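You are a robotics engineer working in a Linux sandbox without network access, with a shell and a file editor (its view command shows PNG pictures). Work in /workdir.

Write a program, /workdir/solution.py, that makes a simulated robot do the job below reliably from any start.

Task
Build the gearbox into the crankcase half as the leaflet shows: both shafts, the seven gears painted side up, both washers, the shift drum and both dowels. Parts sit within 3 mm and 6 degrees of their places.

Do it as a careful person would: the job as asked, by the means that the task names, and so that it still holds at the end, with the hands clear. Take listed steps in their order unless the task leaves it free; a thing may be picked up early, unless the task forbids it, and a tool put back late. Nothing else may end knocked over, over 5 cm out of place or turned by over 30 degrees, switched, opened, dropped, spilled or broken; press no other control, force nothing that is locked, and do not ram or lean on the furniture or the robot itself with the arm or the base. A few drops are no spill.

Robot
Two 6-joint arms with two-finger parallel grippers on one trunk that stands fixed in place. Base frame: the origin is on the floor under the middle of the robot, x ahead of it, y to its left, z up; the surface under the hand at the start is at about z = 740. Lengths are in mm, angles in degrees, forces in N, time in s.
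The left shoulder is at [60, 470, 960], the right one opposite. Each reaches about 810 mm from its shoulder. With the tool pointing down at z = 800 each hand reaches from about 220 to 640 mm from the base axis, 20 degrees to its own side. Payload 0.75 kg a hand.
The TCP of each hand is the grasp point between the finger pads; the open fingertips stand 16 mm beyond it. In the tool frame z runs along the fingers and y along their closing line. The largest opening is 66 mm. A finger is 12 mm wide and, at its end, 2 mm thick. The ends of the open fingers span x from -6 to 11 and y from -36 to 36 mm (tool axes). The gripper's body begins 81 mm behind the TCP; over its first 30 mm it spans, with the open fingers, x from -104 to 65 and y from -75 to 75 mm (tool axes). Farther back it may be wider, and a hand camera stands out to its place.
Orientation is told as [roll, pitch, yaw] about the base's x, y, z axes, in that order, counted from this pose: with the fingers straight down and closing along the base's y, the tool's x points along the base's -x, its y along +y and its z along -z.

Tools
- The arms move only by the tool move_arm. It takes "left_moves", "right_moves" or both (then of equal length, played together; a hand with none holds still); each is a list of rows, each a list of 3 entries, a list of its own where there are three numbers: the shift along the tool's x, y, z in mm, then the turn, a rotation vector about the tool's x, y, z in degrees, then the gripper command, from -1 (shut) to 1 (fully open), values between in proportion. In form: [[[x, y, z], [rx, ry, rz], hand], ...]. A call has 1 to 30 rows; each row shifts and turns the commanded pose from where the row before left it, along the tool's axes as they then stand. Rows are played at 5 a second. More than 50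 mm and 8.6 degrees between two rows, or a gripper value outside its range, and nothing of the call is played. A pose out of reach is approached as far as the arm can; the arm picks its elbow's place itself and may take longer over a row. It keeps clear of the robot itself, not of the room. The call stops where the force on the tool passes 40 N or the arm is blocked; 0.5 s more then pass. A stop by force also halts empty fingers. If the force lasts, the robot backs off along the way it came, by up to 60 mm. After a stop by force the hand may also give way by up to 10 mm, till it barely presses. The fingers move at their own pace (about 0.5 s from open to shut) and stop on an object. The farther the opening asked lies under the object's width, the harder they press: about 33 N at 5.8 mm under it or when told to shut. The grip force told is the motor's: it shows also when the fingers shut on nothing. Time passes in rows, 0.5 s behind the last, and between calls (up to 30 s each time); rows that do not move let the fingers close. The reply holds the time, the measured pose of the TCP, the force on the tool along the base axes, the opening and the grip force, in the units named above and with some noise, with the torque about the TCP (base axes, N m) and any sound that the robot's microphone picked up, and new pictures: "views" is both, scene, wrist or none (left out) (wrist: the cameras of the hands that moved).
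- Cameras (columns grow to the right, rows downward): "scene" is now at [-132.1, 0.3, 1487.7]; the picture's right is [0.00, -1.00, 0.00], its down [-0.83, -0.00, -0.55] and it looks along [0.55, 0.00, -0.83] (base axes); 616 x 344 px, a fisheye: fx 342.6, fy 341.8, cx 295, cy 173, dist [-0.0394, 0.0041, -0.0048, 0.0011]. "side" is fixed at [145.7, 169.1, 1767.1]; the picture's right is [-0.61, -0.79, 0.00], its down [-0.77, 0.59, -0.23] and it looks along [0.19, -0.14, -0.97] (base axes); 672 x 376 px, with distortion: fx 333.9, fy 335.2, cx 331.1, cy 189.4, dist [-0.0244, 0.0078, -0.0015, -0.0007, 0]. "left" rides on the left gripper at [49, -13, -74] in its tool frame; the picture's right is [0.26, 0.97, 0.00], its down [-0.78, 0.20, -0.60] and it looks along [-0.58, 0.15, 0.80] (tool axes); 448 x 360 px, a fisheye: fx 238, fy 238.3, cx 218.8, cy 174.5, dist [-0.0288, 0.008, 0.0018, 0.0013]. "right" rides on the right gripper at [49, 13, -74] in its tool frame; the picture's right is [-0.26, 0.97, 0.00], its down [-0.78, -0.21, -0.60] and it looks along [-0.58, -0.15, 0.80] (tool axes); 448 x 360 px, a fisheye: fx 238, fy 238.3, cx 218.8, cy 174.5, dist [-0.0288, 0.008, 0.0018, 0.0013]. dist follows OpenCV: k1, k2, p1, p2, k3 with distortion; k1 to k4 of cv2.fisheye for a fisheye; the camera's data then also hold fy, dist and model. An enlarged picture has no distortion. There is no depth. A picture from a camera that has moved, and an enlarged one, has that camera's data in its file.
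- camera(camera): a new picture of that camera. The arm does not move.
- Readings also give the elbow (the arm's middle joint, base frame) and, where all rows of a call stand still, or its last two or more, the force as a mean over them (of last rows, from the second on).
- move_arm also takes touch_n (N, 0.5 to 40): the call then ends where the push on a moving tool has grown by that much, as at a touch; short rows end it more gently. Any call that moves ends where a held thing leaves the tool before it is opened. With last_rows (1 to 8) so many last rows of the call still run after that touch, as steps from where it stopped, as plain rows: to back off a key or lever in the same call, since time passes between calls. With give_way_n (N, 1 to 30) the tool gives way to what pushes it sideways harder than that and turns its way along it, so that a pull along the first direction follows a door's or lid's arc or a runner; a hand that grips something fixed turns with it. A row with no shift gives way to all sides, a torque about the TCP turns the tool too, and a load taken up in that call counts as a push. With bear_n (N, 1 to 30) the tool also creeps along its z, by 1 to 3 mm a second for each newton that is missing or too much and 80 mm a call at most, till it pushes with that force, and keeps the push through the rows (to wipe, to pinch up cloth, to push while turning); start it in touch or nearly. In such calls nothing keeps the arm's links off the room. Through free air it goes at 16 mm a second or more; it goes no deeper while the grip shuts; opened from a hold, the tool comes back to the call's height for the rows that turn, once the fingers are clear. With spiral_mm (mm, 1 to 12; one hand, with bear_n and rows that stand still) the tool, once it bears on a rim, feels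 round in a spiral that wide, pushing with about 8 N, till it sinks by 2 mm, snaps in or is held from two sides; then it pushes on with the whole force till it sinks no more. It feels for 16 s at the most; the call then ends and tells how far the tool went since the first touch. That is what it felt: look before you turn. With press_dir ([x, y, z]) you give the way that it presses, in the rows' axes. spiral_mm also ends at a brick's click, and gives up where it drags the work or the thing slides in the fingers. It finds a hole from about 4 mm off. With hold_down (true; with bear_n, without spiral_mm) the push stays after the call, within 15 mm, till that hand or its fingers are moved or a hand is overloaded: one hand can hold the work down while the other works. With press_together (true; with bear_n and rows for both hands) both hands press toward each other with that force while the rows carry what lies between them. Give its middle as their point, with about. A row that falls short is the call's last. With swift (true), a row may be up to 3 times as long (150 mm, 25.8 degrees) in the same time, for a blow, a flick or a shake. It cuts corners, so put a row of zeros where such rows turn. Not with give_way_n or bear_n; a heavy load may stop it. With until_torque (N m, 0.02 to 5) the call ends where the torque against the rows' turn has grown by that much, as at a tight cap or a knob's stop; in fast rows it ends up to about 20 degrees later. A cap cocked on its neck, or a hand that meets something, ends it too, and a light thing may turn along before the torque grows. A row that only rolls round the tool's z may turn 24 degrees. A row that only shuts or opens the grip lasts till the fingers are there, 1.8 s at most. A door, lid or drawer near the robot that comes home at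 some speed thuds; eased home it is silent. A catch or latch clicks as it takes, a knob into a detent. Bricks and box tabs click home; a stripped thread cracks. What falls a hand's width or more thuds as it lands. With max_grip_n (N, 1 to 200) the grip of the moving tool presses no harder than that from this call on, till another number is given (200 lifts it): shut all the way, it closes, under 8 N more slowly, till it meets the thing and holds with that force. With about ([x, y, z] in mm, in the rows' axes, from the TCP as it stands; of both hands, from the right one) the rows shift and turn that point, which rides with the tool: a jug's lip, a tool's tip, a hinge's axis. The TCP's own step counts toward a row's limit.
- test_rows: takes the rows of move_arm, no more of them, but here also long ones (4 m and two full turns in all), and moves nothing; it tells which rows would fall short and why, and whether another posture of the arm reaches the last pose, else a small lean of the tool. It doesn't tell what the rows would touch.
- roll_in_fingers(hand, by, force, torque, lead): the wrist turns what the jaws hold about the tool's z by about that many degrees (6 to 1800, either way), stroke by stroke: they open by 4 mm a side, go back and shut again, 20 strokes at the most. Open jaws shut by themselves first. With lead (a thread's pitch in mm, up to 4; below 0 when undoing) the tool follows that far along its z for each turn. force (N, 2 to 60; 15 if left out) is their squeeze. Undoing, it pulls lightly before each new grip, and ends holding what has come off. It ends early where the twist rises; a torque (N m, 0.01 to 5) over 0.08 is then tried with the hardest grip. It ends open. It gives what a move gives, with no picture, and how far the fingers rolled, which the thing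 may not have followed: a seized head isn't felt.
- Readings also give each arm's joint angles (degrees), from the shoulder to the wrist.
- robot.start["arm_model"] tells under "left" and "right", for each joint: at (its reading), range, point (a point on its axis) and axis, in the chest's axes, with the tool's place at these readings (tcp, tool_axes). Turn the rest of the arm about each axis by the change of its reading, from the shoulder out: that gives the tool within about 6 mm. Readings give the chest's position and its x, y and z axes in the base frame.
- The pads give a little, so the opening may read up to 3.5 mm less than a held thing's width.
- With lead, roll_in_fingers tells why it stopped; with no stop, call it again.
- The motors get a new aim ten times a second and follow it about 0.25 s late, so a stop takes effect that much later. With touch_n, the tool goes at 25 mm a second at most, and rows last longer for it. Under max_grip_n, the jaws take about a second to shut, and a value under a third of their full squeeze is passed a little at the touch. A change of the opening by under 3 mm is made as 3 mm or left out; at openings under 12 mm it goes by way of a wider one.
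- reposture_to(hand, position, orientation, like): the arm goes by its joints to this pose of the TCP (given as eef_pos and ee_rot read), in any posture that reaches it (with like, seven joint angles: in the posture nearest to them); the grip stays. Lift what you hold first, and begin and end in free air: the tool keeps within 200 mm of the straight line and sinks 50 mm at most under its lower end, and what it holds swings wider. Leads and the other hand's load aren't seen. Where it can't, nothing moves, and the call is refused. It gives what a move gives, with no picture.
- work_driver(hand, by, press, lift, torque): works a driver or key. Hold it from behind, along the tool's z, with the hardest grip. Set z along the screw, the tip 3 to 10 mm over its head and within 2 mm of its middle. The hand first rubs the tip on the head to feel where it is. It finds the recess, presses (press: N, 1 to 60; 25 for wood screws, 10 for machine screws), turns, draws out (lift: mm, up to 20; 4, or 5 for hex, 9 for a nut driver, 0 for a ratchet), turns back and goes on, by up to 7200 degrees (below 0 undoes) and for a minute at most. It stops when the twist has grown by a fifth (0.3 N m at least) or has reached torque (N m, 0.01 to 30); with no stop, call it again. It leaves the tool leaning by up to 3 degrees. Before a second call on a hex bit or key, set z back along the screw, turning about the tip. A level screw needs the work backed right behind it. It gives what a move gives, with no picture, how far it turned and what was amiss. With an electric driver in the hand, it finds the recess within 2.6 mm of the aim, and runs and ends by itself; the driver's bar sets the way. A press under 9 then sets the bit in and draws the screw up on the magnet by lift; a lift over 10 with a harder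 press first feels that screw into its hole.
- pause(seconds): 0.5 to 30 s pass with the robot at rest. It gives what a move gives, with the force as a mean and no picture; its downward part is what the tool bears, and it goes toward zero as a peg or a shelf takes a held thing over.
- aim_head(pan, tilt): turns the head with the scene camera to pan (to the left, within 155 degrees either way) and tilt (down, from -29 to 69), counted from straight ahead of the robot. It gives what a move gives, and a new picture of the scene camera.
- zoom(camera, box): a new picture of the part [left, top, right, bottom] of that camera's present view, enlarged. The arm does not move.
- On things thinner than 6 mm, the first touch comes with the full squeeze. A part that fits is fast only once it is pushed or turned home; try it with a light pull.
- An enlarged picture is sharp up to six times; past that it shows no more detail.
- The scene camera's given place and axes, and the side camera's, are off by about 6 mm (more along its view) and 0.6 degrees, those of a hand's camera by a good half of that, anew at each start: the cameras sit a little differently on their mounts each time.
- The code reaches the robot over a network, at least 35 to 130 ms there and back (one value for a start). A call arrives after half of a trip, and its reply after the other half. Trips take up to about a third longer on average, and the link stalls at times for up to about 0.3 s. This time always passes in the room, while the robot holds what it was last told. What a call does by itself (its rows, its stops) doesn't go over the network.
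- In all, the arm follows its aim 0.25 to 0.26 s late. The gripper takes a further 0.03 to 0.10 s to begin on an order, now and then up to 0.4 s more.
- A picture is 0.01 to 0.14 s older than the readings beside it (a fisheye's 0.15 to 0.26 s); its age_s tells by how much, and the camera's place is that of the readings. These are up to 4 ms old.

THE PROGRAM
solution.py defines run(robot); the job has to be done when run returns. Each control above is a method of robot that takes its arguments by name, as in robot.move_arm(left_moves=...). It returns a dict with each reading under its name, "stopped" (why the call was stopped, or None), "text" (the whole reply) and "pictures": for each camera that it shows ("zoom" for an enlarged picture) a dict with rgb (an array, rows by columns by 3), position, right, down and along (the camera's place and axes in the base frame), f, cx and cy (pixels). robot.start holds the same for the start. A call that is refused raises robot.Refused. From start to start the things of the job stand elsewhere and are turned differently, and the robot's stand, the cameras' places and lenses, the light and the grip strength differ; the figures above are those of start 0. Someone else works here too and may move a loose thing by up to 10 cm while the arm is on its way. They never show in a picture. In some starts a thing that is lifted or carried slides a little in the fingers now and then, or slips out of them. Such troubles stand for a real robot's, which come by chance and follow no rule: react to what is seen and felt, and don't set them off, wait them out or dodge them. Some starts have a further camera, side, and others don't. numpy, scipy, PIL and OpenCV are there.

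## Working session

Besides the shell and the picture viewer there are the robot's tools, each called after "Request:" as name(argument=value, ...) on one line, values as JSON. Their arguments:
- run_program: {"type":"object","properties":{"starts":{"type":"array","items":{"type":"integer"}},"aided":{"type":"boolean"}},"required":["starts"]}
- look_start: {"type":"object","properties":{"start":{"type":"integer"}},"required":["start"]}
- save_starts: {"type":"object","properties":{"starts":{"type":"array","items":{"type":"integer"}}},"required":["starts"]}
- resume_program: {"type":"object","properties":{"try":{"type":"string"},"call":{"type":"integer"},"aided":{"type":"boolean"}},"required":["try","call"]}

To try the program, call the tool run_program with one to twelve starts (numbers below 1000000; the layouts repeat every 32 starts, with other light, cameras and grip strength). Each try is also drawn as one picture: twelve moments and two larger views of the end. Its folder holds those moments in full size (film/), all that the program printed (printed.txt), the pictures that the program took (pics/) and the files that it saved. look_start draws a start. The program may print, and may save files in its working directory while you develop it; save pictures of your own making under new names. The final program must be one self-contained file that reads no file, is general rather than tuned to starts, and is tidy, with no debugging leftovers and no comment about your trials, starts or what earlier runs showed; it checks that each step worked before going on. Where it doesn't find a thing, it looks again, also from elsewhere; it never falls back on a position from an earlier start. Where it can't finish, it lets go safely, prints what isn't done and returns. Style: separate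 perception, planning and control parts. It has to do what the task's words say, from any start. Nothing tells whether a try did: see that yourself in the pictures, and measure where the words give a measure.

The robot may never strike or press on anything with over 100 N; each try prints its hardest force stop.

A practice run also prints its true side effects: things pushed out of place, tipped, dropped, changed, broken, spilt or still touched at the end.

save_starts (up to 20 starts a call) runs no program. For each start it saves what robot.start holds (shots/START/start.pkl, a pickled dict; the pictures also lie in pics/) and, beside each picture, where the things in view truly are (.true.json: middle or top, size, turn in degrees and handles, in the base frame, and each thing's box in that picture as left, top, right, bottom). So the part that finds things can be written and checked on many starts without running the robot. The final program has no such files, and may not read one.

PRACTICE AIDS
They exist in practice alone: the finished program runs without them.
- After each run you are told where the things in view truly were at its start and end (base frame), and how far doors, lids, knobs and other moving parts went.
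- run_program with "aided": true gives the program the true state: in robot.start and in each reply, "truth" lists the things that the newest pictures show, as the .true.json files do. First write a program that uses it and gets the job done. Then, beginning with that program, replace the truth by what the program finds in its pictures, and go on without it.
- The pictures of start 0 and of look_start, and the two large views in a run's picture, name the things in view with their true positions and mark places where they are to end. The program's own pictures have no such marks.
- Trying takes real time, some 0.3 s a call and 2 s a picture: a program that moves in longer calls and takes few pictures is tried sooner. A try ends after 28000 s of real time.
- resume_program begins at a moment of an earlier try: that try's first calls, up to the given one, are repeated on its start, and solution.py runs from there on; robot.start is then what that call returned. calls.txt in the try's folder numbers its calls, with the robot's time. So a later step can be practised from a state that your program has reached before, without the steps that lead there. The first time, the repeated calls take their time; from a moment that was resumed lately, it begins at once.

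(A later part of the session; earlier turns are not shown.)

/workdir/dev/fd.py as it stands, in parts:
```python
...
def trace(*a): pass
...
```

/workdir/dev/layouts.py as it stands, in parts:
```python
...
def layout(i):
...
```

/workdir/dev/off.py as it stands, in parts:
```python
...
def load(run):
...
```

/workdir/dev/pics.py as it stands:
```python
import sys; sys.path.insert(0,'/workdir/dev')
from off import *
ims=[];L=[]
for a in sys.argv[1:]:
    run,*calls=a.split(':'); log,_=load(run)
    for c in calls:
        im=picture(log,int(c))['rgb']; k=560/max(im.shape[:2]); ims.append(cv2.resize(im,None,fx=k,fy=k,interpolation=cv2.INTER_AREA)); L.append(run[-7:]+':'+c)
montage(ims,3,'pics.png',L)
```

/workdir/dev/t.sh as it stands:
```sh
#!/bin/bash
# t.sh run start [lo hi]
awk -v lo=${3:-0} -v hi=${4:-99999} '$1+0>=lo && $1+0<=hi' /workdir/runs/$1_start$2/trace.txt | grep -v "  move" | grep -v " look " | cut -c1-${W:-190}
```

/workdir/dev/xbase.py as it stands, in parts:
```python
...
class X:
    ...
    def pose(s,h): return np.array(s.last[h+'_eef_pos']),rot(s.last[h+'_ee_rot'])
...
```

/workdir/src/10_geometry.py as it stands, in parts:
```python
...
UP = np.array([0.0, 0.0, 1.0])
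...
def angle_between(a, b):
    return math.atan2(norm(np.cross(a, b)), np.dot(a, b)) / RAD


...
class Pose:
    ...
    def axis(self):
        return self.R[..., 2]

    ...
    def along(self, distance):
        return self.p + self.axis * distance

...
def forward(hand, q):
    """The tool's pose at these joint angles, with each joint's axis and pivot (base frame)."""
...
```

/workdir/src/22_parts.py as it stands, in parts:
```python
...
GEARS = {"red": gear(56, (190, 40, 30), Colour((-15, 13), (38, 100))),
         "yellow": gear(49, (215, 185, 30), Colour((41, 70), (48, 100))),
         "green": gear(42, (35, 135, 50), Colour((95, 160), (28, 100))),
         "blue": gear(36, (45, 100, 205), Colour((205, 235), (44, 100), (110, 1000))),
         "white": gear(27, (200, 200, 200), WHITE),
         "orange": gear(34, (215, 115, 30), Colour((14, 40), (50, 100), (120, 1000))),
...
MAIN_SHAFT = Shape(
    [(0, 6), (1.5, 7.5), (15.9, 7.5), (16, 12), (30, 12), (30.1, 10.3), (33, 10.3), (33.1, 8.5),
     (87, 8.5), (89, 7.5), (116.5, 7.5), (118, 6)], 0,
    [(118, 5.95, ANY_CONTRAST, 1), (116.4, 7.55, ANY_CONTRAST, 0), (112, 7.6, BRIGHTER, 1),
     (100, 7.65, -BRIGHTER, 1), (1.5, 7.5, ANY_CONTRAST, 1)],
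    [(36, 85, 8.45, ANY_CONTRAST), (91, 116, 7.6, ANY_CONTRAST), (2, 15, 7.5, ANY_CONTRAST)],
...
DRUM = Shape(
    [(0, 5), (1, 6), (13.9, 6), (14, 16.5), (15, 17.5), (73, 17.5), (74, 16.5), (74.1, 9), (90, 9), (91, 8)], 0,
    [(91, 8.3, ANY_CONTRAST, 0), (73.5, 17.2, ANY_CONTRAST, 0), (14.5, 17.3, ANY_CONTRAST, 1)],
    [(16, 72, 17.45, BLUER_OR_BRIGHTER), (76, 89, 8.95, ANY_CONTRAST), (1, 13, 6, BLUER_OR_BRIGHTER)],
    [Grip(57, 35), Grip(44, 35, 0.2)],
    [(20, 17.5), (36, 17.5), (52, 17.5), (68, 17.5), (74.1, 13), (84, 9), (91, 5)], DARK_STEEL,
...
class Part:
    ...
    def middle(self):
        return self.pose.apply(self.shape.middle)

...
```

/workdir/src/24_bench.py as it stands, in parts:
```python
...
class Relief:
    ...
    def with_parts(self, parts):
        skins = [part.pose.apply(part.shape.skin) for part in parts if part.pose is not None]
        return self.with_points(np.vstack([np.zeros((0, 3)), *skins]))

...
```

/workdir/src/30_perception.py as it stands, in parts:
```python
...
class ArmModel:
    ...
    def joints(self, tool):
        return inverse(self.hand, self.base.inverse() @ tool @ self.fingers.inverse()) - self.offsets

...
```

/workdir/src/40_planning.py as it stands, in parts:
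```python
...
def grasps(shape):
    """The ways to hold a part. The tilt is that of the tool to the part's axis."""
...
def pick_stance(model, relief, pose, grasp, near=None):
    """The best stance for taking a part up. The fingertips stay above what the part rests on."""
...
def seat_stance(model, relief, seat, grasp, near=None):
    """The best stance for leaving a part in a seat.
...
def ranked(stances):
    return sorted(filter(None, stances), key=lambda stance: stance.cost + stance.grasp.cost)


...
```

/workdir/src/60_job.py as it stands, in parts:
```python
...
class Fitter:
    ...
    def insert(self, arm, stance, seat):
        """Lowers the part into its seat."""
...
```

```bash
cd /workdir && cat > dev/calls.py <<'EOF'
import sys; sys.path.insert(0,'/workdir/dev')
from off import *
run,lo,hi=sys.argv[1],int(sys.argv[2]),int(sys.argv[3])
log,_=load(run)
for i in range(lo,hi+1):
    name,k,r=log[i]
    h='left' if 'left_moves' in k else 'right' if 'right_moves' in k else k.get('hand',k.get('camera'))
    rows=k.get(f'{h}_moves')
    s=f"{i} {name} {h}"
    if rows: s+=f" rows {len(rows)} sum {np.sum([x[0] for x in rows],0)} g {rows[0][2]:.2f}"
    s+=' '+str({a:b for a,b in k.items() if a not in ('left_moves','right_moves','hand','camera','position','orientation','like')})
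    if f'{h}_width' in r: s+=f" t {r['time_s']} pos {r[h+'_eef_pos']} w {r[h+'_width']} gf {r[h+'_grip_force']} F {r[h+'_wrist_force']} {(r.get('stopped') or '')[:70]} {'THUD' if 'thud' in r['text'] else ''}"
    print(s)
EOF
python3 dev/calls.py 020_start61 472 482; sed -n '/^  *7[0-9] /,/^ *1[0-2][0-9] /p' runs/020_start61/trace.txt | head -5; dev/t.sh 020 61 50 130
```

```text
472 move_arm right rows 1 sum [0.86 1.72 4.21] g -1.00 {} t 744.7 pos [464.6, -11.1, 878.4] w 25.9 gf 33.0 F [4.7, 5.1, 2.5]  
473 move_arm right rows 1 sum [0.34 0.26 2.61] g -1.00 {} t 745.5 pos [464.9, -10.8, 876.4] w 25.9 gf 33.1 F [4.3, 4.8, 3.3]  
474 move_arm right rows 2 sum [ 2.68 -0.98 12.23] g -1.00 {} t 746.5 pos [465.0, -11.1, 867.5] w 25.9 gf 33.5 F [3.2, 1.7, 3.9]  
475 move_arm right rows 1 sum [ 2.23 -0.2   6.71] g -1.00 {} t 747.4 pos [464.9, -11.5, 859.4] w 25.9 gf 33.2 F [5.1, 5.9, 6.8]  
476 move_arm right rows 2 sum [0. 0. 0.] g 0.01 {'max_grip_n': 200} t 748.4 pos [463.4, -13.3, 854.4] w 34.9 gf 8.8 F [-8.2, -9.9, -0.7]  
477 move_arm right rows 5 sum [-16.99   2.31 -68.29] g 0.01 {} t 750.2 pos [462.0, -14.1, 879.7] w 32.0 gf 0.0 F [4.3, 5.2, 1.4] stopped in row 4 (right hand): the held thing left the tool; the comma 
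478 pause None {'seconds': 0.5}
479 reposture_to right {} t 752.2 pos [460.5, -15.5, 874.5] w 32.0 gf 0.2 F [3.0, 2.5, 3.7]  
480 move_arm right rows 3 sum [-12.14   2.54 -47.08] g 0.01 {} t 753.4 pos [459.3, -16.2, 893.0] w 32.0 gf 0.0 F [-1.6, -1.7, -5.3]  
481 move_arm right rows 2 sum [0. 0. 0.] g 1.00 {'max_grip_n': 200} t 754.6 pos [459.7, -16.3, 894.6] w 65.9 gf 0.1 F [-1.4, -0.3, -4.8]  
482 move_arm right rows 17 sum [ 28.65 -46.17 -50.33] g 1.00 {} t 759.0 pos [421.7, -68.2, 941.5] w 65.9 gf 0.0 F [8.8, 9.5, -0.1]  
  70     sighting 0.61 [-134.84 -189.96  745.47] [-0.05 -0.4   0.92]
  70 found main shaft's washer [-134.84 -189.96  745.47] [-0.05 -0.4   0.92]
  70 plan main shaft right 0.5 0.6 lean 20 20 47 0.0 
  71     move 1 [  81.57 -188.33  914.28] miss [ 2.15  0.12 -1.08] F [-12.9 -11.6  -1.1] lead [ 0.13 -0.01 -1.28 -0.59  0.2   0.33] w 65.9
  72 look right 0 0 [0. 0. 0. 0. 0. 0.]
  51 comb [102.83 -40.94 754.57] 444 96 0.7971140114151127 right
  55 comb [ 72.65 184.93 756.41] 355 69 0.06311895755263928 left
  61 comb [  95.98 -225.08  760.39] 269 59 0.14448762266113652 right
  67 comb [ -78.88 -314.12  752.  ] 204 34 0.0012826705599182906 right
  70     sighting 0.61 [-134.84 -189.96  745.47] [-0.05 -0.4   0.92]
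  70 found main shaft's washer [-134.84 -189.96  745.47] [-0.05 -0.4   0.92]
  70 plan main shaft right 0.5 0.6 lean 20 20 47 0.0 
  73 measure main shaft 122 165 135 165 0.75 [  85.23 -189.05  744.19] [ 0. -0.  1.] moved [ 0.23 -0.25  0.19]
  78 at part 0.2 [ 1.45  0.28 -0.22] [-3.6 -2.7  1.7]
  79 gripped 16.2 [2.47 0.63 0.7 ] [-8.2 -6.   3.2]
  86 held main shaft 86 109 shift [ 1.3   0.18 -0.84] turn [-0.09  2.05  0.03] w 16.2
  86 replanned 0.5 [-1.56 -1.99 -1.15  1.63 -1.49  0.  ]
  95 over mouth [-1.39 -0.28 -5.11]
 102 entered 5.9 [ -1.66  -1.39 -15.47] [ 3.1  2.4 13.4]
 103 felt [ -4.21  -5.47 832.81] ['time_s: 228.8', 'the right tool went since the first touch: [-2.1, -2.5, -5.8]']
 105 anchored [ -4.31  -5.47 832.81]
 109 down 10.7 [ -2.26  -1.87 -10.69] [ 5.4  4.7 10.8]
 109 TROUBLE holding it does not go in
 113 held main shaft 74 118 shift [-9.45  0.03 -2.69] turn [ -0.15 -12.5    0.09] w 16.2
 113 TROUBLE holding it sits badly in the fingers
 120 over mouth [ 0.44  0.3  -1.75]
 123 entered 4.9 [ -2.45  -0.92 -15.14] [ 6.8  4.2 12.1]
 124 STOPPED stopped in row 1 (right hand): it sank and bears again, or is held from two sides; the commanded pose is now the measured one
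 124 felt [  85.5  -188.79  796.58] ['time_s: 265.7', 'the right tool went since the first touch: [-0.5, -0.4, -14.8]', 'stopped in row 1 (right hand): it sank and bears again, or is held fr
 126 anchored [  85.4  -189.    796.68]
 126 down 0.4 [-1.93 -0.65 -0.41] [-1.6 -0.8  7.5]
```

```bash
cd /workdir && cat dev/q1.py; grep -n "plan shift drum" runs/020_start44/trace.txt; awk '$1+0>=494 && $1+0<=530' runs/020_start44/trace.txt | cut -c1-200 | head -70
```

```text
exec(open('/workdir/dev/fd.py').read())
rows=[]
for d in sorted(glob.glob('/workdir/runs/0[12][67 0]_*')):
    if not os.path.exists(d+'/log.pkl'): continue
    log,_=pickle.load(open(d+'/log.pkl','rb'))
    for l in open(d+'/trace.txt'):
        m=re.match(r'\s*(\d+)\s+move (\d+) \[(.*?)\] miss \[(.*?)\] F \[(.*?)\] lead \[(.*?)\] w (.*)',l)
        if not m: continue
        i=int(m[1]); name,k,r=log[i]
        if name!='move_arm': continue
        h='left' if 'left_moves' in k else 'right'; a=np.array(r[h+'_joint angles']); q=a[[0,1,3,4,5,6]]
        lead=np.array(m[6].split(),float); miss=np.array(m[4].split(),float)
        tool,axes,piv=forward(h,q); F=np.array(r[h+'_wrist_force']); T=np.array(r[h+'_torque'])
        tau=(np.cross(tool.p-piv,F)/1000*axes).sum(1)+axes@T
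        load=sum(w/1000*(np.cross(UP,p-piv[1])@axes[1]) for p,w in [(piv[2],1),(piv[4],1),(tool.along(-90),1.2)])
        rows.append((d[-11:],i,load,lead[1],tau[1],lead[2],tau[2],miss[2],float(m[7]),q[1],q[2]))
R=np.array([r[2:] for r in rows])
for lo in np.arange(0.9,1.75,0.08):
    s=(np.abs(R[:,0])>=lo)&(np.abs(R[:,0])<lo+0.08)
    if s.any(): j=np.flatnonzero(s)[R[s,2].argmax()]; print(round(lo,2),s.sum(),'max tau',R[j].round(2),rows[j][:2])
for r in rows:
    if r[0].endswith('44') and 493<r[1]<522: print(r[1],np.array(r[2:]).round(2))
543: 487 plan shift drum right 2.7 0.6 lean 27 18 44 0.0 ('via', array([-152. ,   -9.5,  757.5]))
 494     move 1 [ 143.81 -109.6   808.23] miss [-1.3  -0.85 -2.07] F [3.6 2.7 2.9] lead [ 0.22 -0.72  0.26 -0.05 -0.08  0.08] w 49.0
 495     move 3 [ 142.52 -109.48  782.74] miss [ 0.44 -0.65 -2.63] F [-5.6 -4.4  3.3] lead [-0.03 -0.39 -0.51  0.04 -0.19  0.19] w 49.0
 496     move 1 [ 142.07 -110.74  774.96] miss [0.84 0.58 1.4 ] F [-13.4  -8.1   3.5] lead [-0.07 -0.72 -0.22 -0.04 -0.62  0.1 ] w 49.0
 497     move 1 [ 142.92 -111.03  775.34] miss [0.06 0.91 0.77] F [-18.1 -13.4   2.2] lead [-0.   -0.59 -0.55  0.39  0.   -0.45] w 49.0
 498     move 1 [ 145.26 -107.36  781.79] miss [-2.33 -2.72 -5.47] F [6.1 4.4 0.6] lead [ 0.1  -1.84  0.59  0.21 -0.4  -0.32] w 49.0
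 499     move 1 [ 142.81 -110.1   775.15] miss [ 0.08 -0.02  0.16] F [9.4 5.8 0.2] lead [-0.18 -1.75  0.51  0.33 -0.45 -0.49] w 49.0
 500     move 1 [ 141.66 -111.32  768.79] miss [1.24 1.24 2.36] F [-11.8  -8.5   3.8] lead [-0.01 -0.55 -0.45  0.21 -0.33 -0.21] w 49.0
 500 at part -1.4 [1.29 1.29 1.35] [-11.8  -8.5   3.8]
 501 gripped 34.2 [0.96 0.6  1.25] [-19.5 -11.7   4.1]
 502 STOPPED stopped in row 8 (right hand): the force on the tool passed its limit at 40 N (the readings are from after the stop); the commanded pose is now the measured one
 504     move 16 [ 132.96 -116.76  770.6 ] miss [-284.96   64.28   27.13] F [0.6 0.4 4.9] lead [-0.01 -0.1  -0.01 -0.    0.25  0.04] w 34.2
 504 TROUBLE holding stopped in row 8 (right hand): the force on the tool passed its limit at 40 N (the readings are from after the stop); the commanded pose is now the measured one
 505     move 2 [ 132.86 -116.17  777.06] miss [ 0.09 -0.59  8.54] F [  2.8   1.3 -11.1] lead [-0.01 -4.95 -0.16  0.13 -0.5   0.06] w 34.2
 506 STOPPED stopped in row 9 (right hand): the force on the tool passed its limit at 40 N (the readings are from after the stop); the commanded pose is now the measured one
 508     move 18 [ 116.71 -119.24  786.16] miss [-268.71   66.76   11.56] F [2.1 1.7 0.4] lead [-0.01 -0.73 -0.15 -0.    0.02  0.01] w 34.2
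 508 TROUBLE holding stopped in row 9 (right hand): the force on the tool passed its limit at 40 N (the readings are from after the stop); the commanded pose is now the measured one
 509     move 2 [ 117.53 -118.04  790.97] miss [-0.82 -1.19 10.19] F [ 27.5  19.7 -11.4] lead [ 0.04 -4.92 -0.64  0.03  0.54  0.25] w 34.2
 510 STOPPED stopped in row 7 (right hand): the force on the tool passed its limit at 40 N (the readings are from after the stop); the commanded pose is now the measured one
 512     move 18 [ 102.85 -117.79  804.88] miss [-254.85   65.31   -7.15] F [-10.8  -8.4   2.2] lead [ 0.02 -0.33 -0.27  0.1  -0.05 -0.13] w 34.5
 512 TROUBLE holding stopped in row 7 (right hand): the force on the tool passed its limit at 40 N (the readings are from after the stop); the commanded pose is now the measured one
 513     move 2 [ 100.8  -119.81  805.67] miss [ 2.05  2.02 14.21] F [  5.4   3.3 -11.6] lead [ 0.12 -4.65 -1.76  0.1   0.47  0.24] w 34.2
 514 STOPPED stopped in row 6 (right hand): the force on the tool passed its limit at 40 N (the readings are from after the stop); the commanded pose is now the measured one
 516     move 20 [  88.43 -111.35  823.82] miss [-231.14  143.38  -34.02] F [8.9 5.  3.5] lead [ 0.15 -0.62 -0.05  0.   -0.2   0.01] w 34.2
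 518     move 4 [  83.42 -115.34  843.36] miss [ 4.23  3.14 17.94] F [-8.6 -4.8 -4.1] lead [-0.03  0.14 -5.47 -0.01  2.77  0.44] w 42.2
 519 TROUBLE shift drum stopped in row 6 (right hand): the force on the tool passed its limit at 40 N (the readings are from after the stop); the commanded pose is now the measured one
 519 comb [  47.   -120.    771.46] 492 225 0.16327398318201392 right
 520     move 3 [  46.07 -164.72  923.39] miss [0.01 1.59 2.93] F [17.5 11.3  1.4] lead [-0.03 -2.56 -0.84  0.29  0.3   0.6 ] w 66.0
 521 look right 147 160 [-0.45  3.18  0.24 -0.71 -0.1   0.04]
 522 comb [ 60.91 -29.13 777.13] 133 69 0.7898868326451813 right
 523     move 1 [ 16.61 -98.67 929.56] miss [-0.73 -1.48  2.77] F [14.6 10.9  0.6] lead [ 0.09 -2.97 -0.09 -0.06  0.12  0.22] w 66.0
 524 look right 304 325 [-0.72 -1.04 -0.04  0.28 -0.23  0.02]
 525 comb [ 44.03 -41.35 776.14] 75 37 0.3298133665707413 right
 526     move 1 [ 12.61 -80.3  970.77] miss [ 1.49  1.02 -1.19] F [-14.2 -11.2  -4.5] lead [-0.14 -0.07 -1.34  0.18  0.3  -0.09] w 66.0
 527 look right 313 314 [ 0.32 -1.5   0.04  0.34  0.01 -0.01]
 528 comb [ 44.03 -41.35 776.14] 75 37 0.3505946680709541 right
 529     move 1 [  8.07 -68.96 948.46] miss [ 0.71 -0.49 -2.81] F [-7.5 -8.2 -0.4] lead [-0.01  0.16 -1.4   0.11  0.25  0.19] w 66.0
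 530 look right 279 290 [-0.59 -0.89  0.31  0.13 -0.1   0.05]
```

```bash
cd /workdir && cat > dev/q2.py <<'EOF'
exec(open('/workdir/dev/fd.py').read())
run,lo,hi=sys.argv[1],int(sys.argv[2]),int(sys.argv[3])
log,_=load(run); cmd=None
for i in range(lo,hi+1):
    name,k,r=log[i]
    h='left' if 'left_moves' in k else 'right' if 'right_moves' in k else k.get('hand','right')
    if h+'_joint angles' not in r: continue
    a=np.array(r[h+'_joint angles']); q=a[[0,1,3,4,5,6]]
    tool,axes,piv=forward(h,q); F=np.array(r[h+'_wrist_force']); T=np.array(r[h+'_torque'])
    tau=(np.cross(tool.p-piv,F)/1000*axes).sum(1)+axes@T
    print(i,name[:6],a,'tau',tau,'pos',r[h+'_eef_pos'],'t',r['time_s'],'w',r[h+'_width'],(r.get('stopped') or '')[:18])
EOF
cat dev/fd.py; python3 dev/q2.py 020_start44 488 523; python3 dev/q1.py | head -12
```

```text
"""finder data"""
import sys; sys.path.insert(0,'/workdir/dev')
from off import *
import time
exec(source())
def trace(*a): pass
def data(d):
    log,notes=load(d)
    sc=[n for n in notes if n[1]=='scene'][0]
    cam=Pose(sc[2],sc[3]); base=Pose(sc[4],sc[5])@Pose(-shoulder('left'))
    bench=Relief.of_bench(base)
    truth=[n for n in notes if n[1]=='truth'][0][2]
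    T={t['name']:np.array(t['centre']) for t in truth}; O=T['main shaft']*[1,1,0]+[-85,188.8,0]
    for t in truth: t['b']=np.array(t['centre'])-O
    i=[k for k,l in enumerate(log) if l[0]=='aim_head'][0]
    B=white_balance(View(picture(log,i),cam)); scene=View(picture(log,i),cam,B,[bench])
    HB={}
    for n in notes:
        if n[1]=='view' and log[n[0]][1]['camera'] not in HB:
            b=white_balance(View(picture(log,n[0]),Pose(n[3],n[4]),1,[Fingers(Pose(n[5],n[6]),n[7])]))
            if (b!=1).any(): HB[log[n[0]][1]['camera']]=b
    tiles=[View(picture(log,n[0]),cam,B,[bench]) for n in notes if n[1]=='tile']
    hands=[View(picture(log,n[0]),Pose(n[3],n[4]),HB.get(log[n[0]][1]['camera'],1),[Fingers(Pose(n[5],n[6]),n[7]),bench]) for n in notes if n[1]=='view']
    drums=[View(picture(log,n[0]),Pose(n[3],n[4]),HB.get(log[n[0]][1]['camera'],1),[Fingers(Pose(n[5],n[6]),n[7]),bench]) for n in notes if n[1]=='drum']
    return dict(bench=bench,truth=truth,scene=scene,tiles=tiles,hands=hands,drums=drums,base=base)
RUNS=sorted(glob.glob('/workdir/runs/015_*'),key=lambda d:int(d.split('start')[1]))
NAMES={**{c+' marked gear':GEARS[c] for c in GEARS},'thrust washer':WASHER,'case dowel':DOWEL,'shift drum':DRUM}

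def draw(v,shape,pose,label,S=220):
    m=pose.apply(shape.middle); c=v.project(m); r=(max(shape.length/2,shape.radius)+10)*v.scale(m)*1.1
    M=np.array([[S/2/r,0,S/2-c[0]*S/2/r],[0,S/2/r,S/2-c[1]*S/2/r]])
    im=np.clip(cv2.warpAffine(v.rgb,M,(S,S),flags=cv2.INTER_CUBIC),0,255).astype(np.uint8)
    for x,y in v.project(visible_edges(shape,v,pose).points)@M[:,:2].T+M[:,2]: im[int(np.clip(round(y),0,S-1)),int(np.clip(round(x),0,S-1))]=(255,0,255)
    cv2.putText(im,label,(3,14),0,0.5,(255,255,0),1); return im
488 move_a [-15.1 -27.4   0.  119.2   0.2  88.5   0. ] tau [ 0.25  0.11 -2.25  0.16 -1.26 -0.02] pos [266.5, 525.2, 1044.8] t 715.3 w 66.0 
489 pause [-14.7 -29.    0.  120.5   0.   88.3   0.6] tau [-0.02  0.04 -0.26 -0.04 -0.2  -0.03] pos [260.2, -522.4, 1043.7] t 716.7 w 66.0 
490 repost [-14.6 -29.    0.  120.5   0.   88.3   0.6] tau [-0.01 -0.63 -0.81  0.04 -0.03  0.02] pos [260.2, -522.3, 1043.6] t 717.5 w 66.0 
491 move_a [33.9 58.7  0.  42.1  5.6 50.3 46.2] tau [ 0.14 -2.95 -2.32  0.07 -0.9  -0.02] pos [615.2, -79.0, 834.4] t 722.7 w 66.0 
494 move_a [34.  59.8  0.  44.1  6.1 47.7 46.2] tau [ 0.11 -2.32 -1.92  0.03 -0.75 -0.03] pos [611.3, -79.0, 812.0] t 724.5 w 49.0 
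495 move_a [34.  62.3  0.  44.1  6.5 45.6 45.6] tau [-0.19 -0.74  0.84 -0.1   1.19 -0.03] pos [610.3, -78.9, 786.5] t 725.7 w 49.0 
496 move_a [34.  63.   0.  44.1  6.6 45.3 45.5] tau [ 0.8   0.78  3.11  0.05  2.76 -0.01] pos [609.9, -80.1, 778.7] t 726.5 w 49.0 
497 move_a [34.  63.1  0.  43.8  6.  45.5 46.4] tau [-0.38  2.31  4.82 -0.2   3.48  0.02] pos [610.7, -80.4, 779.0] t 727.3 w 49.0 
498 move_a [34.2 63.1  0.  42.7  5.8 45.8 46.8] tau [ 0.07 -1.43 -1.88  0.02 -1.09 -0.03] pos [613.0, -76.8, 785.5] t 728.1 w 49.0 
499 move_a [34.1 63.2  0.  43.7  5.8 45.3 46.6] tau [-0.48 -1.86 -2.71  0.02 -1.7   0.05] pos [610.6, -79.5, 778.8] t 728.9 w 49.0 
500 move_a [34.1 63.6  0.  44.1  5.7 44.8 46.6] tau [-0.04  0.41  2.69 -0.03  2.46  0.01] pos [609.5, -80.7, 772.4] t 729.9 w 49.0 
501 move_a [34.2 63.7  0.  43.8  5.6 45.  46.8] tau [1.15 1.26 4.28 0.22 3.44 0.05] pos [609.8, -80.0, 772.5] t 731.0 w 34.2 
502 move_a [34.1 63.4  0.  42.9  5.6 50.4 47. ] tau [-0.15  2.11  2.31 -0.12  1.51 -0.03] pos [599.8, -85.7, 774.9] t 733.1 w 34.2 stopped in row 8 (
503 pause [34.1 63.4  0.  42.8  5.6 50.3 47. ] tau [ 0.47  2.05  2.29 -0.02  1.52 -0.06] pos [600.0, -85.6, 774.9] t 734.2 w 34.2 
504 repost [34.2 63.5  0.  42.8  5.6 50.2 47. ] tau [ 0.03 -3.29 -1.9  -0.01 -0.42 -0.07] pos [600.3, -85.3, 774.0] t 735.0 w 34.2 
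505 move_a [34.2 63.3  0.  41.9  5.8 51.7 47.1] tau [-0.42  6.55  3.03 -0.22  0.04  0.02] pos [600.1, -84.6, 780.5] t 736.4 w 34.2 
506 move_a [34.9 62.9  0.  37.8  5.4 61.3 51.5] tau [ 1.34  4.05  5.37  0.17  4.03 -0.01] pos [584.4, -84.8, 798.1] t 738.7 w 34.2 stopped in row 9 (
507 pause [34.8 63.   0.  37.7  5.4 61.3 51.4] tau [0.92 4.19 5.45 0.09 4.04 0.02] pos [585.5, -85.1, 798.5] t 739.8 w 34.2 
508 repost [34.8 63.8  0.  37.7  5.4 61.3 51.4] tau [ 0.06 -0.82 -0.92  0.08 -0.64  0.02] pos [583.2, -86.5, 789.3] t 740.6 w 34.2 
509 move_a [34.8 63.7  0.  37.1  5.7 61.9 51.4] tau [-0.25  1.51 -4.54 -0.02 -6.03 -0.05] pos [584.0, -85.3, 794.2] t 742.0 w 34.2 
510 move_a [35.6 63.3  0.  33.2  5.6 70.  55.6] tau [0.51 1.54 1.4  0.07 0.92 0.03] pos [569.6, -82.7, 814.5] t 744.0 w 34.2 stopped in row 7 (
511 pause [35.5 63.3  0.  33.4  5.7 69.6 55.5] tau [-0.17 -2.61 -3.3   0.1  -2.37 -0.02] pos [570.2, -82.7, 813.3] t 745.1 w 34.2 
512 repost [35.5 63.8  0.  33.5  5.6 69.7 55.7] tau [-0.15  0.55  2.28 -0.01  2.42  0.05] pos [568.8, -84.4, 807.9] t 745.9 w 34.5 
513 move_a [35.4 63.7  0.  33.3  6.  70.9 55.6] tau [-0.39  6.18  2.26 -0.29 -0.98 -0.03] pos [566.7, -86.3, 808.7] t 747.3 w 34.2 
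514 move_a [36.9 63.1  0.  29.6  5.8 76.2 53.2] tau [ 0.76  5.49  5.98  0.01  4.31 -0.01] pos [554.4, -74.7, 833.7] t 749.6 w 34.2 stopped in row 6 (
515 pause [36.8 63.1  0.  29.5  5.8 76.3 53.2] tau [-0.02  4.58  5.34 -0.24  4.04 -0.  ] pos [554.7, -75.0, 834.0] t 750.6 w 34.2 
516 repost [36.7 63.6  0.  29.8  5.7 76.3 53.2] tau [-0.98 -3.26 -3.04 -0.11 -1.82  0.  ] pos [553.9, -77.6, 826.8] t 751.5 w 34.2 
517 move_a [36.7 63.8  0.  29.7  5.7 76.6 53.3] tau [-0.45  2.86  4.69 -0.33  4.28 -0.04] pos [553.1, -78.4, 824.9] t 752.6 w 42.2 
518 move_a [36.7 63.2  0.  26.7  5.7 81.7 53.3] tau [0.98 3.43 3.02 0.23 1.81 0.  ] pos [548.6, -81.5, 846.2] t 754.4 w 42.2 
519 move_a [36.7 62.9  0.  24.9  5.7 82.9 53.3] tau [ 0.22  2.29  3.3  -0.08  3.09 -0.07] pos [550.3, -79.9, 858.9] t 755.6 w 66.0 
520 move_a [31.6 42.6  0.  51.3 15.3 81.5 90. ] tau [-0.76 -1.21 -4.63  0.2  -3.91 -0.01] pos [512.0, -131.0, 927.5] t 758.6 w 66.0 
523 move_a [ 39.4  34.6   0.   66.2  14.4  59.3 150.3] tau [-1.15 -0.53 -4.28  0.04 -3.16 -0.04] pos [483.7, -67.2, 934.3] t 763.2 w 66.0 
0.9 179 max tau [  0.92  -1.94   2.27  -0.96   1.73   3.68  65.9   12.8  114.9 ] ('020_start53', 502)
0.98 199 max tau [ 1.03 -2.53  2.07 -0.63  1.07  3.3   8.1  16.4  93.5 ] ('016_start24', 252)
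1.06 240 max tau [  1.14  -2.77   3.43  -0.38   1.09   5.31  16.    28.6  102.4 ] ('/016_start0', 90)
1.14 364 max tau [ 1.22 -2.76  3.66 -0.71  1.74  4.92 16.1  32.6  94.9 ] ('017_start33', 96)
1.22 459 max tau [ 1.28 -3.32  5.3  -1.05  3.7   0.76 16.1  34.6  90.  ] ('020_start44', 108)
1.3 417 max tau [ 1.33 -2.94  4.48 -0.88  2.64  1.03 16.1  38.1  81.8 ] ('/016_start0', 61)
1.38 770 max tau [ 1.41 -3.19  4.86 -0.72  2.94  1.74 16.1  44.2  71.4 ] ('020_start42', 65)
1.46 1768 max tau [ 1.51 -3.51  5.69 -0.88  2.72  0.62 16.3  51.2  58.3 ] ('/016_start7', 66)
1.54 1759 max tau [ 1.57 -3.77  5.17 -0.11  3.18  3.25 16.2  51.7  44.5 ] ('020_start61', 114)
1.62 76 max tau [ 1.63 -4.95  6.55 -0.16  3.03  8.54 34.2  63.3  41.9 ] ('020_start44', 505)
494 [ 1.63 -0.72 -2.32  0.26 -1.92 -2.07 49.   59.8  44.1 ]
495 [ 1.63 -0.39 -0.74 -0.51  0.84 -2.63 49.   62.3  44.1 ]
```

```bash
cd /workdir && cat dev/p4.py dev/p9.py; cat dev/layouts.py | head -40; ls shots | head -50 | tr '\n' ' '
```

```text
exec(open('/workdir/dev/layouts.py').read())
from multiprocessing import Pool
def one(i):
    O,bench,parts,models=layout(i); out=[]; t0=time.time()
    for part in parts:
        if part.pose is None: out.append(part.name+' ?'); part.pose=part.seat.pose; continue
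        txt=''
        for leg in range(3):
            relief=bench.with_parts([p for p in parts if p is not part]); t1=time.time()
            c=plan_carry(models,relief,part.shape,part.pose,part.seat)
            if c is None: txt+=' NONE'; break
            if c.take.cost>1.5 or c.leave.cost>2.5 or time.time()-t1>6 or c.cost>3.5:
                txt+=f" {c.take.model.hand[0]}{angle_between(c.take.tool.axis,-UP):.0f}/{angle_between(c.leave.tool.axis,-UP):.0f} {c.take.cost:.1f}+{c.leave.cost:.1f}"+(f" [h{c.take.grasp.grip.height} r{c.take.grasp.roll} g{c.take.grasp.cost:.1f}]" if c.take.grasp.cost>=1.5 else '')+('' if c.seat is part.seat else f" via {c.seat.pose.p[:2].round()} ({time.time()-t1:.0f}s)")
            part.pose=c.seat.pose
            if c.seat is part.seat: break
        part.pose=part.seat.pose
        if txt: out.append(part.name.replace(' gear','').replace("shaft's",'')+txt)
    return f'{i} ({time.time()-t0:.0f}s): '+' | '.join(out)
with Pool(2) as P:
    for l in P.imap(one,[int(a) for a in sys.argv[1:]] or range(32)): print(l,flush=True)
exec(open('/workdir/dev/layouts.py').read())
i,name=sys.argv[1].split(':'); O,bench,parts,models=layout(int(i)); part=[p for p in parts if p.name==name][0]; k=parts.index(part)
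print(part.pose.p,part.pose.axis)
for stage in ('start','turn'):
    if stage=='turn':
        for p in parts[:k]: p.pose=p.seat.pose
    relief=bench.with_parts([p for p in parts if p is not part]); res=[]
    for m,g in product(models,grasps(part.shape)):
        tilt=round(angle_between(g.held.axis,-UP)*np.sign(g.held.axis[0])); tools=tools_round(part.pose,g.held); q=m.joints(tools)
        for j in np.flatnonzero(within_limits(q,1.5)):
            P=gripper_points(g.grip.width+7); W=tools[j].apply(P); d=relief.height(W,1.5)-W[:,2]; a=d.argmax()
            res.append((round(d[a],1),m.hand,tilt,g.grip.height,'lean',round(angle_between(tools[j].axis,-UP)),'roll',round(tools[j].R[2,1],2),bool(within_limits(m.joints(tools[j].raised(57)),1.5)),P[a].round(),W[a].round(),q[j].round()))
    res.sort(key=lambda r:r[0]); print(stage,len(res))
    for r in res[:5]: print('  ',*r)
    print([ (s.model.hand,round(s.cost,1)) for s in ranked(pick_stance(m,relief,part.pose,g) for m,g in product(models,grasps(part.shape)))][:5], len(spare_seats(relief,part.shape,part.pose)))
exec(open('/workdir/dev/fd.py').read())
def layout(i):
    T={}
    for f in glob.glob(f'/workdir/shots/{i}/pics/*.true.json'):
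        for t in json.load(open(f))['things']: T[(t['name'],tuple(t['centre']))]=t
    if os.path.isdir(f'/workdir/runs/015_start{i}'):
        T={(t['name'],tuple(t['centre'])):t for t in [n for n in load(f'/workdir/runs/015_start{i}')[1] if n[1]=='truth'][0][2]}
    T=list(T.values()); N={t['name']:np.array(t['centre']) for t in T}
    O=N['main shaft']*[1,1,0]+[-85,188.8,0] if 'main shaft' in N else N['countershaft']*[1,1,0]+[-35,238.8,0]
    base=Pose(-O); bench=Relief.of_bench(base)
    bench.add_leaflet(Pose(*pickle.load(open('/workdir/dev/leaf.pkl','rb'))[i]))
    parts=gearbox(); left=list(T)
    for part in parts:
        key={'gear':part.name.replace(' gear',' marked gear'),'washer':'thrust washer','dowel':'case dowel'}.get(part.name.split()[-1],part.name)
        c=[t for t in left if t['name']==key]
        if not c: continue
        t=max(c,key=lambda t:t['centre'][1]); left.remove(t); m=np.array(t['centre'])-O
        if t['tilt']<3: part.pose=Pose([*m[:2],t['foot_top_z'][0]])
        else:
            opts=[R for R in leanings([t['tilt']],10) if lowered(bench,part.shape,R,m[None])[1][0]]
            R=min(opts,key=lambda R:abs(lowered(bench,part.shape,R,m[None])[0][0,2]+R[2]@part.shape.middle-m[2])) if opts else about_y(t['tilt'])
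            if part.shape is DRUM: R={4:about_z(-90),12:about_z(-7),25:about_z(200),14:about_z(90)}[i]@about_y(t['tilt'])
            part.pose=Pose(m-R@part.shape.middle,R)
    models=[ArmModel(h,base,Pose([49,-13*SIDES[h],-74])) for h in SIDES]
    return O,bench,parts,models
0 1 10 11 12 13 14 15 16 17 18 19 2 20 21 22 23 24 25 26 27 28 29 3 30 31 4 5 6 7 8 9 
```

```bash
cd /workdir && cat > dev/q3.py <<'EOF'
exec(open('/workdir/dev/layouts.py').read())
def idx(h,q,W):
    tool,axes,piv=forward(h,q); r=lambda p: np.cross(UP,p-piv[1])@axes[1]/1000
    L=abs(sum(w*r(p) for p,w in [(piv[2],1),(piv[4],1),(tool.along(-90),1.2)]))
    return L,9*L+W*abs(r(tool.p))
for i in range(32):
    O,bench,parts,models=layout(i); part=[p for p in parts if p.name=='shift drum'][0]; k=parts.index(part)
    for p in parts[:k]: p.pose=p.seat.pose
    relief=bench.with_parts([p for p in parts if p is not part])
    if part.pose is None: print(i,None); continue
    S=ranked(pick_stance(m,relief,part.pose,g) for m,g in product(models,grasps(DRUM)))
    Z=ranked(seat_stance(m,relief,part.seat,g) for m,g in product(models,grasps(DRUM)))
    f=lambda s:f"{s.model.hand[0]} c{s.cost:.1f} l{angle_between(s.tool.axis,-UP):.0f} T{idx(s.model.hand,s.model.joints(s.tool),DRUM.weight)[1]:.1f}"
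    g=lambda S:min(S,key=lambda s:idx(s.model.hand,s.model.joints(s.tool),DRUM.weight)[1])
    print(i,O[:2].round(),part.middle.round(),part.pose.axis.round(1),'| pick',f(S[0]),'min',f(g(S)),'| seat',f(Z[0]),'min',f(g(Z)))
print(DRUM.weight,MAIN_SHAFT.weight,GEARS['red'].weight)
EOF
OMP_NUM_THREADS=1 python3 dev/q3.py; python3 - <<'EOF'
import json,glob
for f in glob.glob('/workdir/shots/12/pics/*scene.true.json'):
    for t in json.load(open(f))['things']:
        if 'drum' in t['name'] or 'red' in t['name']: print(t)
EOF
```

```text
0 [415. -16.] [-183. -179.  786.] [0. 0. 1.] | pick r c0.0 l0 T9.1 min r c0.2 l7 T8.7 | seat r c0.1 l0 T15.5 min r c0.8 l26 T14.7
1 [465. -66.] [ 140. -273.  786.] [0. 0. 1.] | pick r c0.0 l0 T16.1 min r c1.0 l32 T14.1 | seat r c0.0 l0 T15.7 min r c0.8 l26 T15.1
2 [465.  34.] [-194. -317.  786.] [0. 0. 1.] | pick r c0.0 l0 T7.8 min r c0.6 l20 T6.9 | seat r c0.5 l20 T16.6 min r c1.1 l32 T16.0
3 [465. 134.] [-163.  -21.  786.] [0. 0. 1.] | pick l c0.0 l0 T12.3 min l c4.2 l56 T10.4 | seat l c0.4 l14 T16.4 min l c5.2 l32 T15.3
4 [465. -66.] [ -69. -179.  767.] [ 0. -1.  0.] | pick r c0.0 l0 T11.4 min r c2.4 l40 T10.2 | seat r c0.0 l0 T15.7 min r c0.8 l26 T15.1
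5 [465.  34.] [ -98. -308.  786.] [0. 0. 1.] | pick r c0.0 l0 T10.3 min r c0.5 l20 T9.2 | seat r c0.5 l20 T16.6 min r c1.1 l32 T16.0
6 [465.  34.] [-180. -171.  786.] [0. 0. 1.] | pick r c0.0 l0 T11.4 min r c3.9 l56 T10.0 | seat r c0.5 l20 T16.6 min r c1.1 l32 T16.0
7 [465.  34.] [-171. -125.  786.] [0. 0. 1.] | pick r c0.0 l0 T12.7 min r c3.9 l56 T11.1 | seat r c0.5 l20 T16.6 min r c1.1 l32 T16.0
8 [ 515. -116.] [-141. -314.  786.] [0. 0. 1.] | pick r c0.0 l0 T8.9 min r c0.5 l20 T7.9 | seat r c0.1 l0 T16.2 min r c3.3 l56 T15.7
9 [465.  34.] [ -75. -298.  786.] [0. 0. 1.] | pick r c0.0 l0 T11.0 min r c0.5 l20 T9.8 | seat r c0.5 l20 T16.6 min r c1.1 l32 T16.0
10 [465. -66.] [ -98. -296.  786.] [0. 0. 1.] | pick r c0.0 l0 T9.1 min r c0.5 l20 T8.1 | seat r c0.0 l0 T15.7 min r c0.8 l26 T15.1
11 [ 415. -116.] [-113.   48.  786.] [0. 0. 1.] | pick r c0.0 l0 T13.4 min r c6.2 l56 T10.7 | seat r c0.0 l0 T13.6 min r c0.8 l26 T13.1
12 [465.  34.] [ 148. -106.  757.] [ 1.  -0.1  0. ] | pick r c3.1 l27 T17.9 min r c3.8 l27 T17.8 | seat r c0.5 l20 T16.6 min r c1.1 l32 T16.0
13 [465.  34.] [  15. -290.  786.] [0. 0. 1.] | pick r c0.0 l0 T13.5 min r c4.8 l56 T11.2 | seat r c0.5 l20 T16.6 min r c1.1 l32 T16.0
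14 [ 415. -116.] [ -13. -140.  786.] [0.  0.3 0.9] | pick r c0.4 l7 T11.2 min r c2.2 l37 T10.0 | seat r c0.0 l0 T13.6 min r c0.8 l26 T13.1
15 [ 465. -116.] [ -83. -304.  786.] [0. 0. 1.] | pick r c0.0 l0 T9.2 min r c0.5 l20 T8.1 | seat r c0.0 l0 T14.9 min r c0.8 l26 T14.4
16 [465. -66.] [-115.  -91.  786.] [0. 0. 1.] | pick r c0.0 l0 T12.2 min r c0.8 l26 T10.7 | seat r c0.0 l0 T15.7 min r c0.8 l26 T15.1
17 [465.  34.] [-186. -217.  786.] [0. 0. 1.] | pick r c0.0 l0 T10.2 min r c0.5 l20 T9.1 | seat r c0.5 l20 T16.6 min r c1.1 l32 T16.0
18 [465. -16.] [-167. -151.  786.] [0. 0. 1.] | pick r c0.0 l0 T10.9 min r c0.5 l20 T9.7 | seat r c0.2 l7 T16.4 min r c1.1 l32 T15.8
19 [465. -16.] [ -46. -318.  786.] [0. 0. 1.] | pick r c0.0 l0 T10.9 min r c4.1 l56 T9.2 | seat r c0.2 l7 T16.4 min r c1.1 l32 T15.8
20 [465.  34.] [ 114. -292.  786.] [0. 0. 1.] | pick r c0.0 l0 T16.1 min r c4.5 l56 T13.3 | seat r c0.5 l20 T16.6 min r c1.1 l32 T16.0
21 [515. -66.] [-155. -120.  786.] [0. 0. 1.] | pick r c0.0 l0 T11.8 min r c0.8 l26 T10.4 | seat r c0.3 l14 T16.4 min r c3.3 l56 T16.0
22 [515. -66.] [-144. -310.  786.] [0. 0. 1.] | pick r c0.0 l0 T9.1 min r c0.5 l20 T8.1 | seat r c0.3 l14 T16.4 min r c3.3 l56 T16.0
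23 [ 465. -166.] [-117. -223.  786.] [0. 0. 1.] | pick r c0.0 l0 T8.4 min r c0.6 l20 T7.4 | seat r c0.0 l0 T14.1 min r c0.8 l26 T13.9
24 [415. -16.] [-141.   95.  786.] [0. 0. 1.] | pick l c0.0 l0 T12.7 min l c3.7 l56 T11.1 | seat r c0.1 l0 T15.5 min r c0.8 l26 T14.7
25 [515. -66.] [-154.   -3.  757.] [-0.9 -0.3  0. ] | pick r c0.0 l0 T14.2 min r c6.8 l55 T11.8 | seat r c0.3 l14 T16.4 min r c3.3 l56 T16.0
26 [565. -66.] [-189. -218.  786.] [0. 0. 1.] | pick r c0.0 l0 T10.4 min r c0.5 l20 T9.2 | seat r c0.9 l26 T16.9 min r c3.4 l56 T16.5
27 [415.  84.] [-118. -309.  786.] [0. 0. 1.] | pick r c0.0 l0 T9.6 min r c0.5 l20 T8.5 | seat l c0.4 l14 T16.5 min l c3.9 l32 T15.4
28 [415.  34.] [-107. -108.  786.] [0. 0. 1.] | pick r c0.0 l0 T13.3 min r c8.5 l56 T10.8 | seat r c0.2 l7 T16.3 min r c1.1 l32 T15.5
29 [465.  34.] [-116. -300.  786.] [0. 0. 1.] | pick r c0.0 l0 T10.0 min r c0.5 l20 T8.9 | seat r c0.5 l20 T16.6 min r c1.1 l32 T16.0
30 [465. -66.] [-185. -166.  786.] [0. 0. 1.] | pick r c0.0 l0 T9.1 min r c0.5 l20 T8.1 | seat r c0.0 l0 T15.7 min r c0.8 l26 T15.1
31 [465.  34.] [ -97. -303.  786.] [0. 0. 1.] | pick r c0.0 l0 T10.4 min r c0.5 l20 T9.3 | seat r c0.5 l20 T16.6 min r c1.1 l32 T16.0
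4.443806370447664 1.9492104688880234 1.9027808867685838
{'name': 'red marked gear', 'centre': [559.0, 273.0, 748.0], 'size': [56.0, 56.0, 15.0], 'yaw': -91.0, 'tilt': 0, 'foot_top_z': [740.0, 755.0], 'box': [100, 81, 119, 102]}
{'name': 'shift drum', 'centre': [613.0, -72.0, 757.0], 'size': [35.0, 35.0, 91.0], 'yaw': -97.0, 'tilt': 90, 'foot_top_z': [734.0, 781.0], 'box': [201, 21, 219, 42]}
```

```bash
cd /workdir && cat > dev/q4.py <<'EOF'
exec(open('/workdir/dev/fd.py').read())
def idx(h,q,W):
    tool,axes,piv=forward(h,q); r=lambda p: np.cross(UP,p-piv[1])@axes[1]/1000
    L=abs(sum(w*r(p) for p,w in [(piv[2],1),(piv[4],1),(tool.along(-90),1.2)]))
    return L,9*L+W*abs(r(tool.p))
rows=[]
for d in sorted(glob.glob('/workdir/runs/0[12][67 0]_*')):
    if not os.path.exists(d+'/log.pkl'): continue
    log,_=pickle.load(open(d+'/log.pkl','rb')); W=0; prev={}; name=''
    plans={int(l.split()[0]):l for l in open(d+'/trace.txt') if re.match(r'\s*\d+ plan',l)}
    for i,(n,k,r) in enumerate(log):
        if i in plans: name=plans[i].split('plan')[1][:14]
        if 'left_width' not in r: continue
        for h in ('left','right'):
            q=np.array(r[h+'_joint angles'])[[0,1,3,4,5,6]]
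            rws=k.get(h+'_moves')
            if rws and h in prev and q[1]<prev[h][1]-0.4:
                W=(4.4 if 'drum' in name else 1.9 if 'shaft ' in name or 'red' in name else 0.8) if rws[0][2]<-0.99 else 0
                rows.append((round(idx(h,prev[h],W)[1],2),round(idx(h,q,W)[1],2),W,round(prev[h][1],1),round(prev[h][1]-q[1],1),d[-11:],i,name))
            prev[h]=q
for r in sorted(rows,key=lambda r:-r[0])[:30]: print(r)
EOF
OMP_NUM_THREADS=1 python3 dev/q4.py | sed 's/np.float64//g'
```

```text
((17.55), (17.48), 4.4, (63.7), (0.4), '020_start44', 510, ' shift drum ri')
((17.44), (17.43), 4.4, (63.7), (0.6), '020_start44', 514, ' shift drum ri')
((16.99), (16.96), 4.4, (57.2), (0.4), '020_start37', 517, ' shift drum ri')
((16.96), (16.91), 4.4, (56.8), (0.8), '020_start37', 518, ' shift drum ri')
((16.87), (16.85), 4.4, (55.2), (0.4), '/016_start2', 492, ' shift drum ri')
((16.85), (16.81), 4.4, (54.9), (0.6), '/016_start2', 510, ' shift drum ri')
((16.83), (16.79), 4.4, (54.6), (0.6), '/016_start2', 494, ' shift drum ri')
((16.81), (16.76), 4.4, (54.3), (0.7), '/016_start2', 511, ' shift drum ri')
((16.78), (16.73), 4.4, (53.8), (0.5), '/016_start2', 496, ' shift drum ri')
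((16.77), (16.72), 4.4, (53.6), (0.7), '/016_start2', 461, ' shift drum ri')
((16.75), (16.7), 4.4, (53.4), (0.6), '/016_start2', 513, ' shift drum ri')
((16.73), (16.69), 4.4, (53.1), (0.5), '/016_start2', 498, ' shift drum ri')
((16.72), (16.66), 4.4, (52.9), (0.5), '/016_start2', 472, ' shift drum ri')
((16.7), (15.22), 4.4, (52.4), (5.3), '/016_start2', 516, ' shift drum ri')
((15.86), (13.33), 1.9, (63.2), (31.3), '017_start40', 195, ' red gear righ')
((15.72), (15.63), 1.9, (57.1), (0.8), '017_start49', 74, ' main shaft ri')
((15.63), (15.55), 1.9, (56.3), (1.3), '017_start49', 75, ' main shaft ri')
((15.62), (15.53), 4.4, (47.0), (1.1), '/016_start0', 481, ' shift drum ri')
((15.62), (15.45), 1.9, (55.3), (2.0), '/016_start2', 75, ' main shaft ri')
((15.57), (15.5), 1.9, (53.7), (0.4), '020_start63', 71, ' main shaft ri')
((15.56), (15.45), 1.9, (54.4), (1.1), '017_start38', 70, ' main shaft ri')
((15.55), (15.47), 1.9, (55.0), (1.1), '017_start49', 76, ' main shaft ri')
((15.54), (12.2), 1.9, (60.4), (25.1), '016_start22', 140, ' red gear left')
((15.52), (15.44), 1.9, (53.5), (0.6), '020_start37', 68, ' main shaft ri')
((15.51), (15.27), 1.9, (64.1), (10.4), '020_start44', 160, ' red gear left')
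((15.5), (15.38), 1.9, (53.3), (1.7), '020_start63', 72, ' main shaft ri')
((15.49), (15.46), 1.9, (54.6), (0.5), '020_start61', 88, ' main shaft ri')
((15.47), (15.4), 1.9, (53.8), (0.6), '017_start49', 78, ' main shaft ri')
((15.46), (15.4), 1.9, (54.1), (0.8), '020_start61', 89, ' main shaft ri')
((15.45), (15.3), 1.9, (53.3), (2.0), '/016_start2', 76, ' main shaft ri')
```

```bash
cd /workdir && dev/t.sh 020 42 288 320 | head -30; python3 dev/pics.py 020_start42:297:300:303
```

```text
 288 gripped 34.6 [-0.36  0.61  1.09] [-3.3 -7.   2.3]
 289 STOPPED stopped in row 24 (right hand): the held thing left the tool; the commanded pose is now the measured one
 291 TROUBLE holding it left the fingers
 294 TROUBLE blue gear it left the fingers
 294 comb [-83.   -20.   773.79] 491 225 0.05856138085524645 right
 297 comb [ 17.15 -46.04 792.17] 188 134 0.13802948432113174 right
 300 comb [ -9.25 -50.25 788.05] 49 40 0.11241222448526081 right
 303 comb [  5.75 -41.25 788.05] 47 40 0.14713171680524176 right
 313 comb [101.75 -52.32 754.69] 341 99 0.23403417943378907 right
 318 comb [ 90.25  88.57 757.92] 229 77 0.792715201032244 right
```

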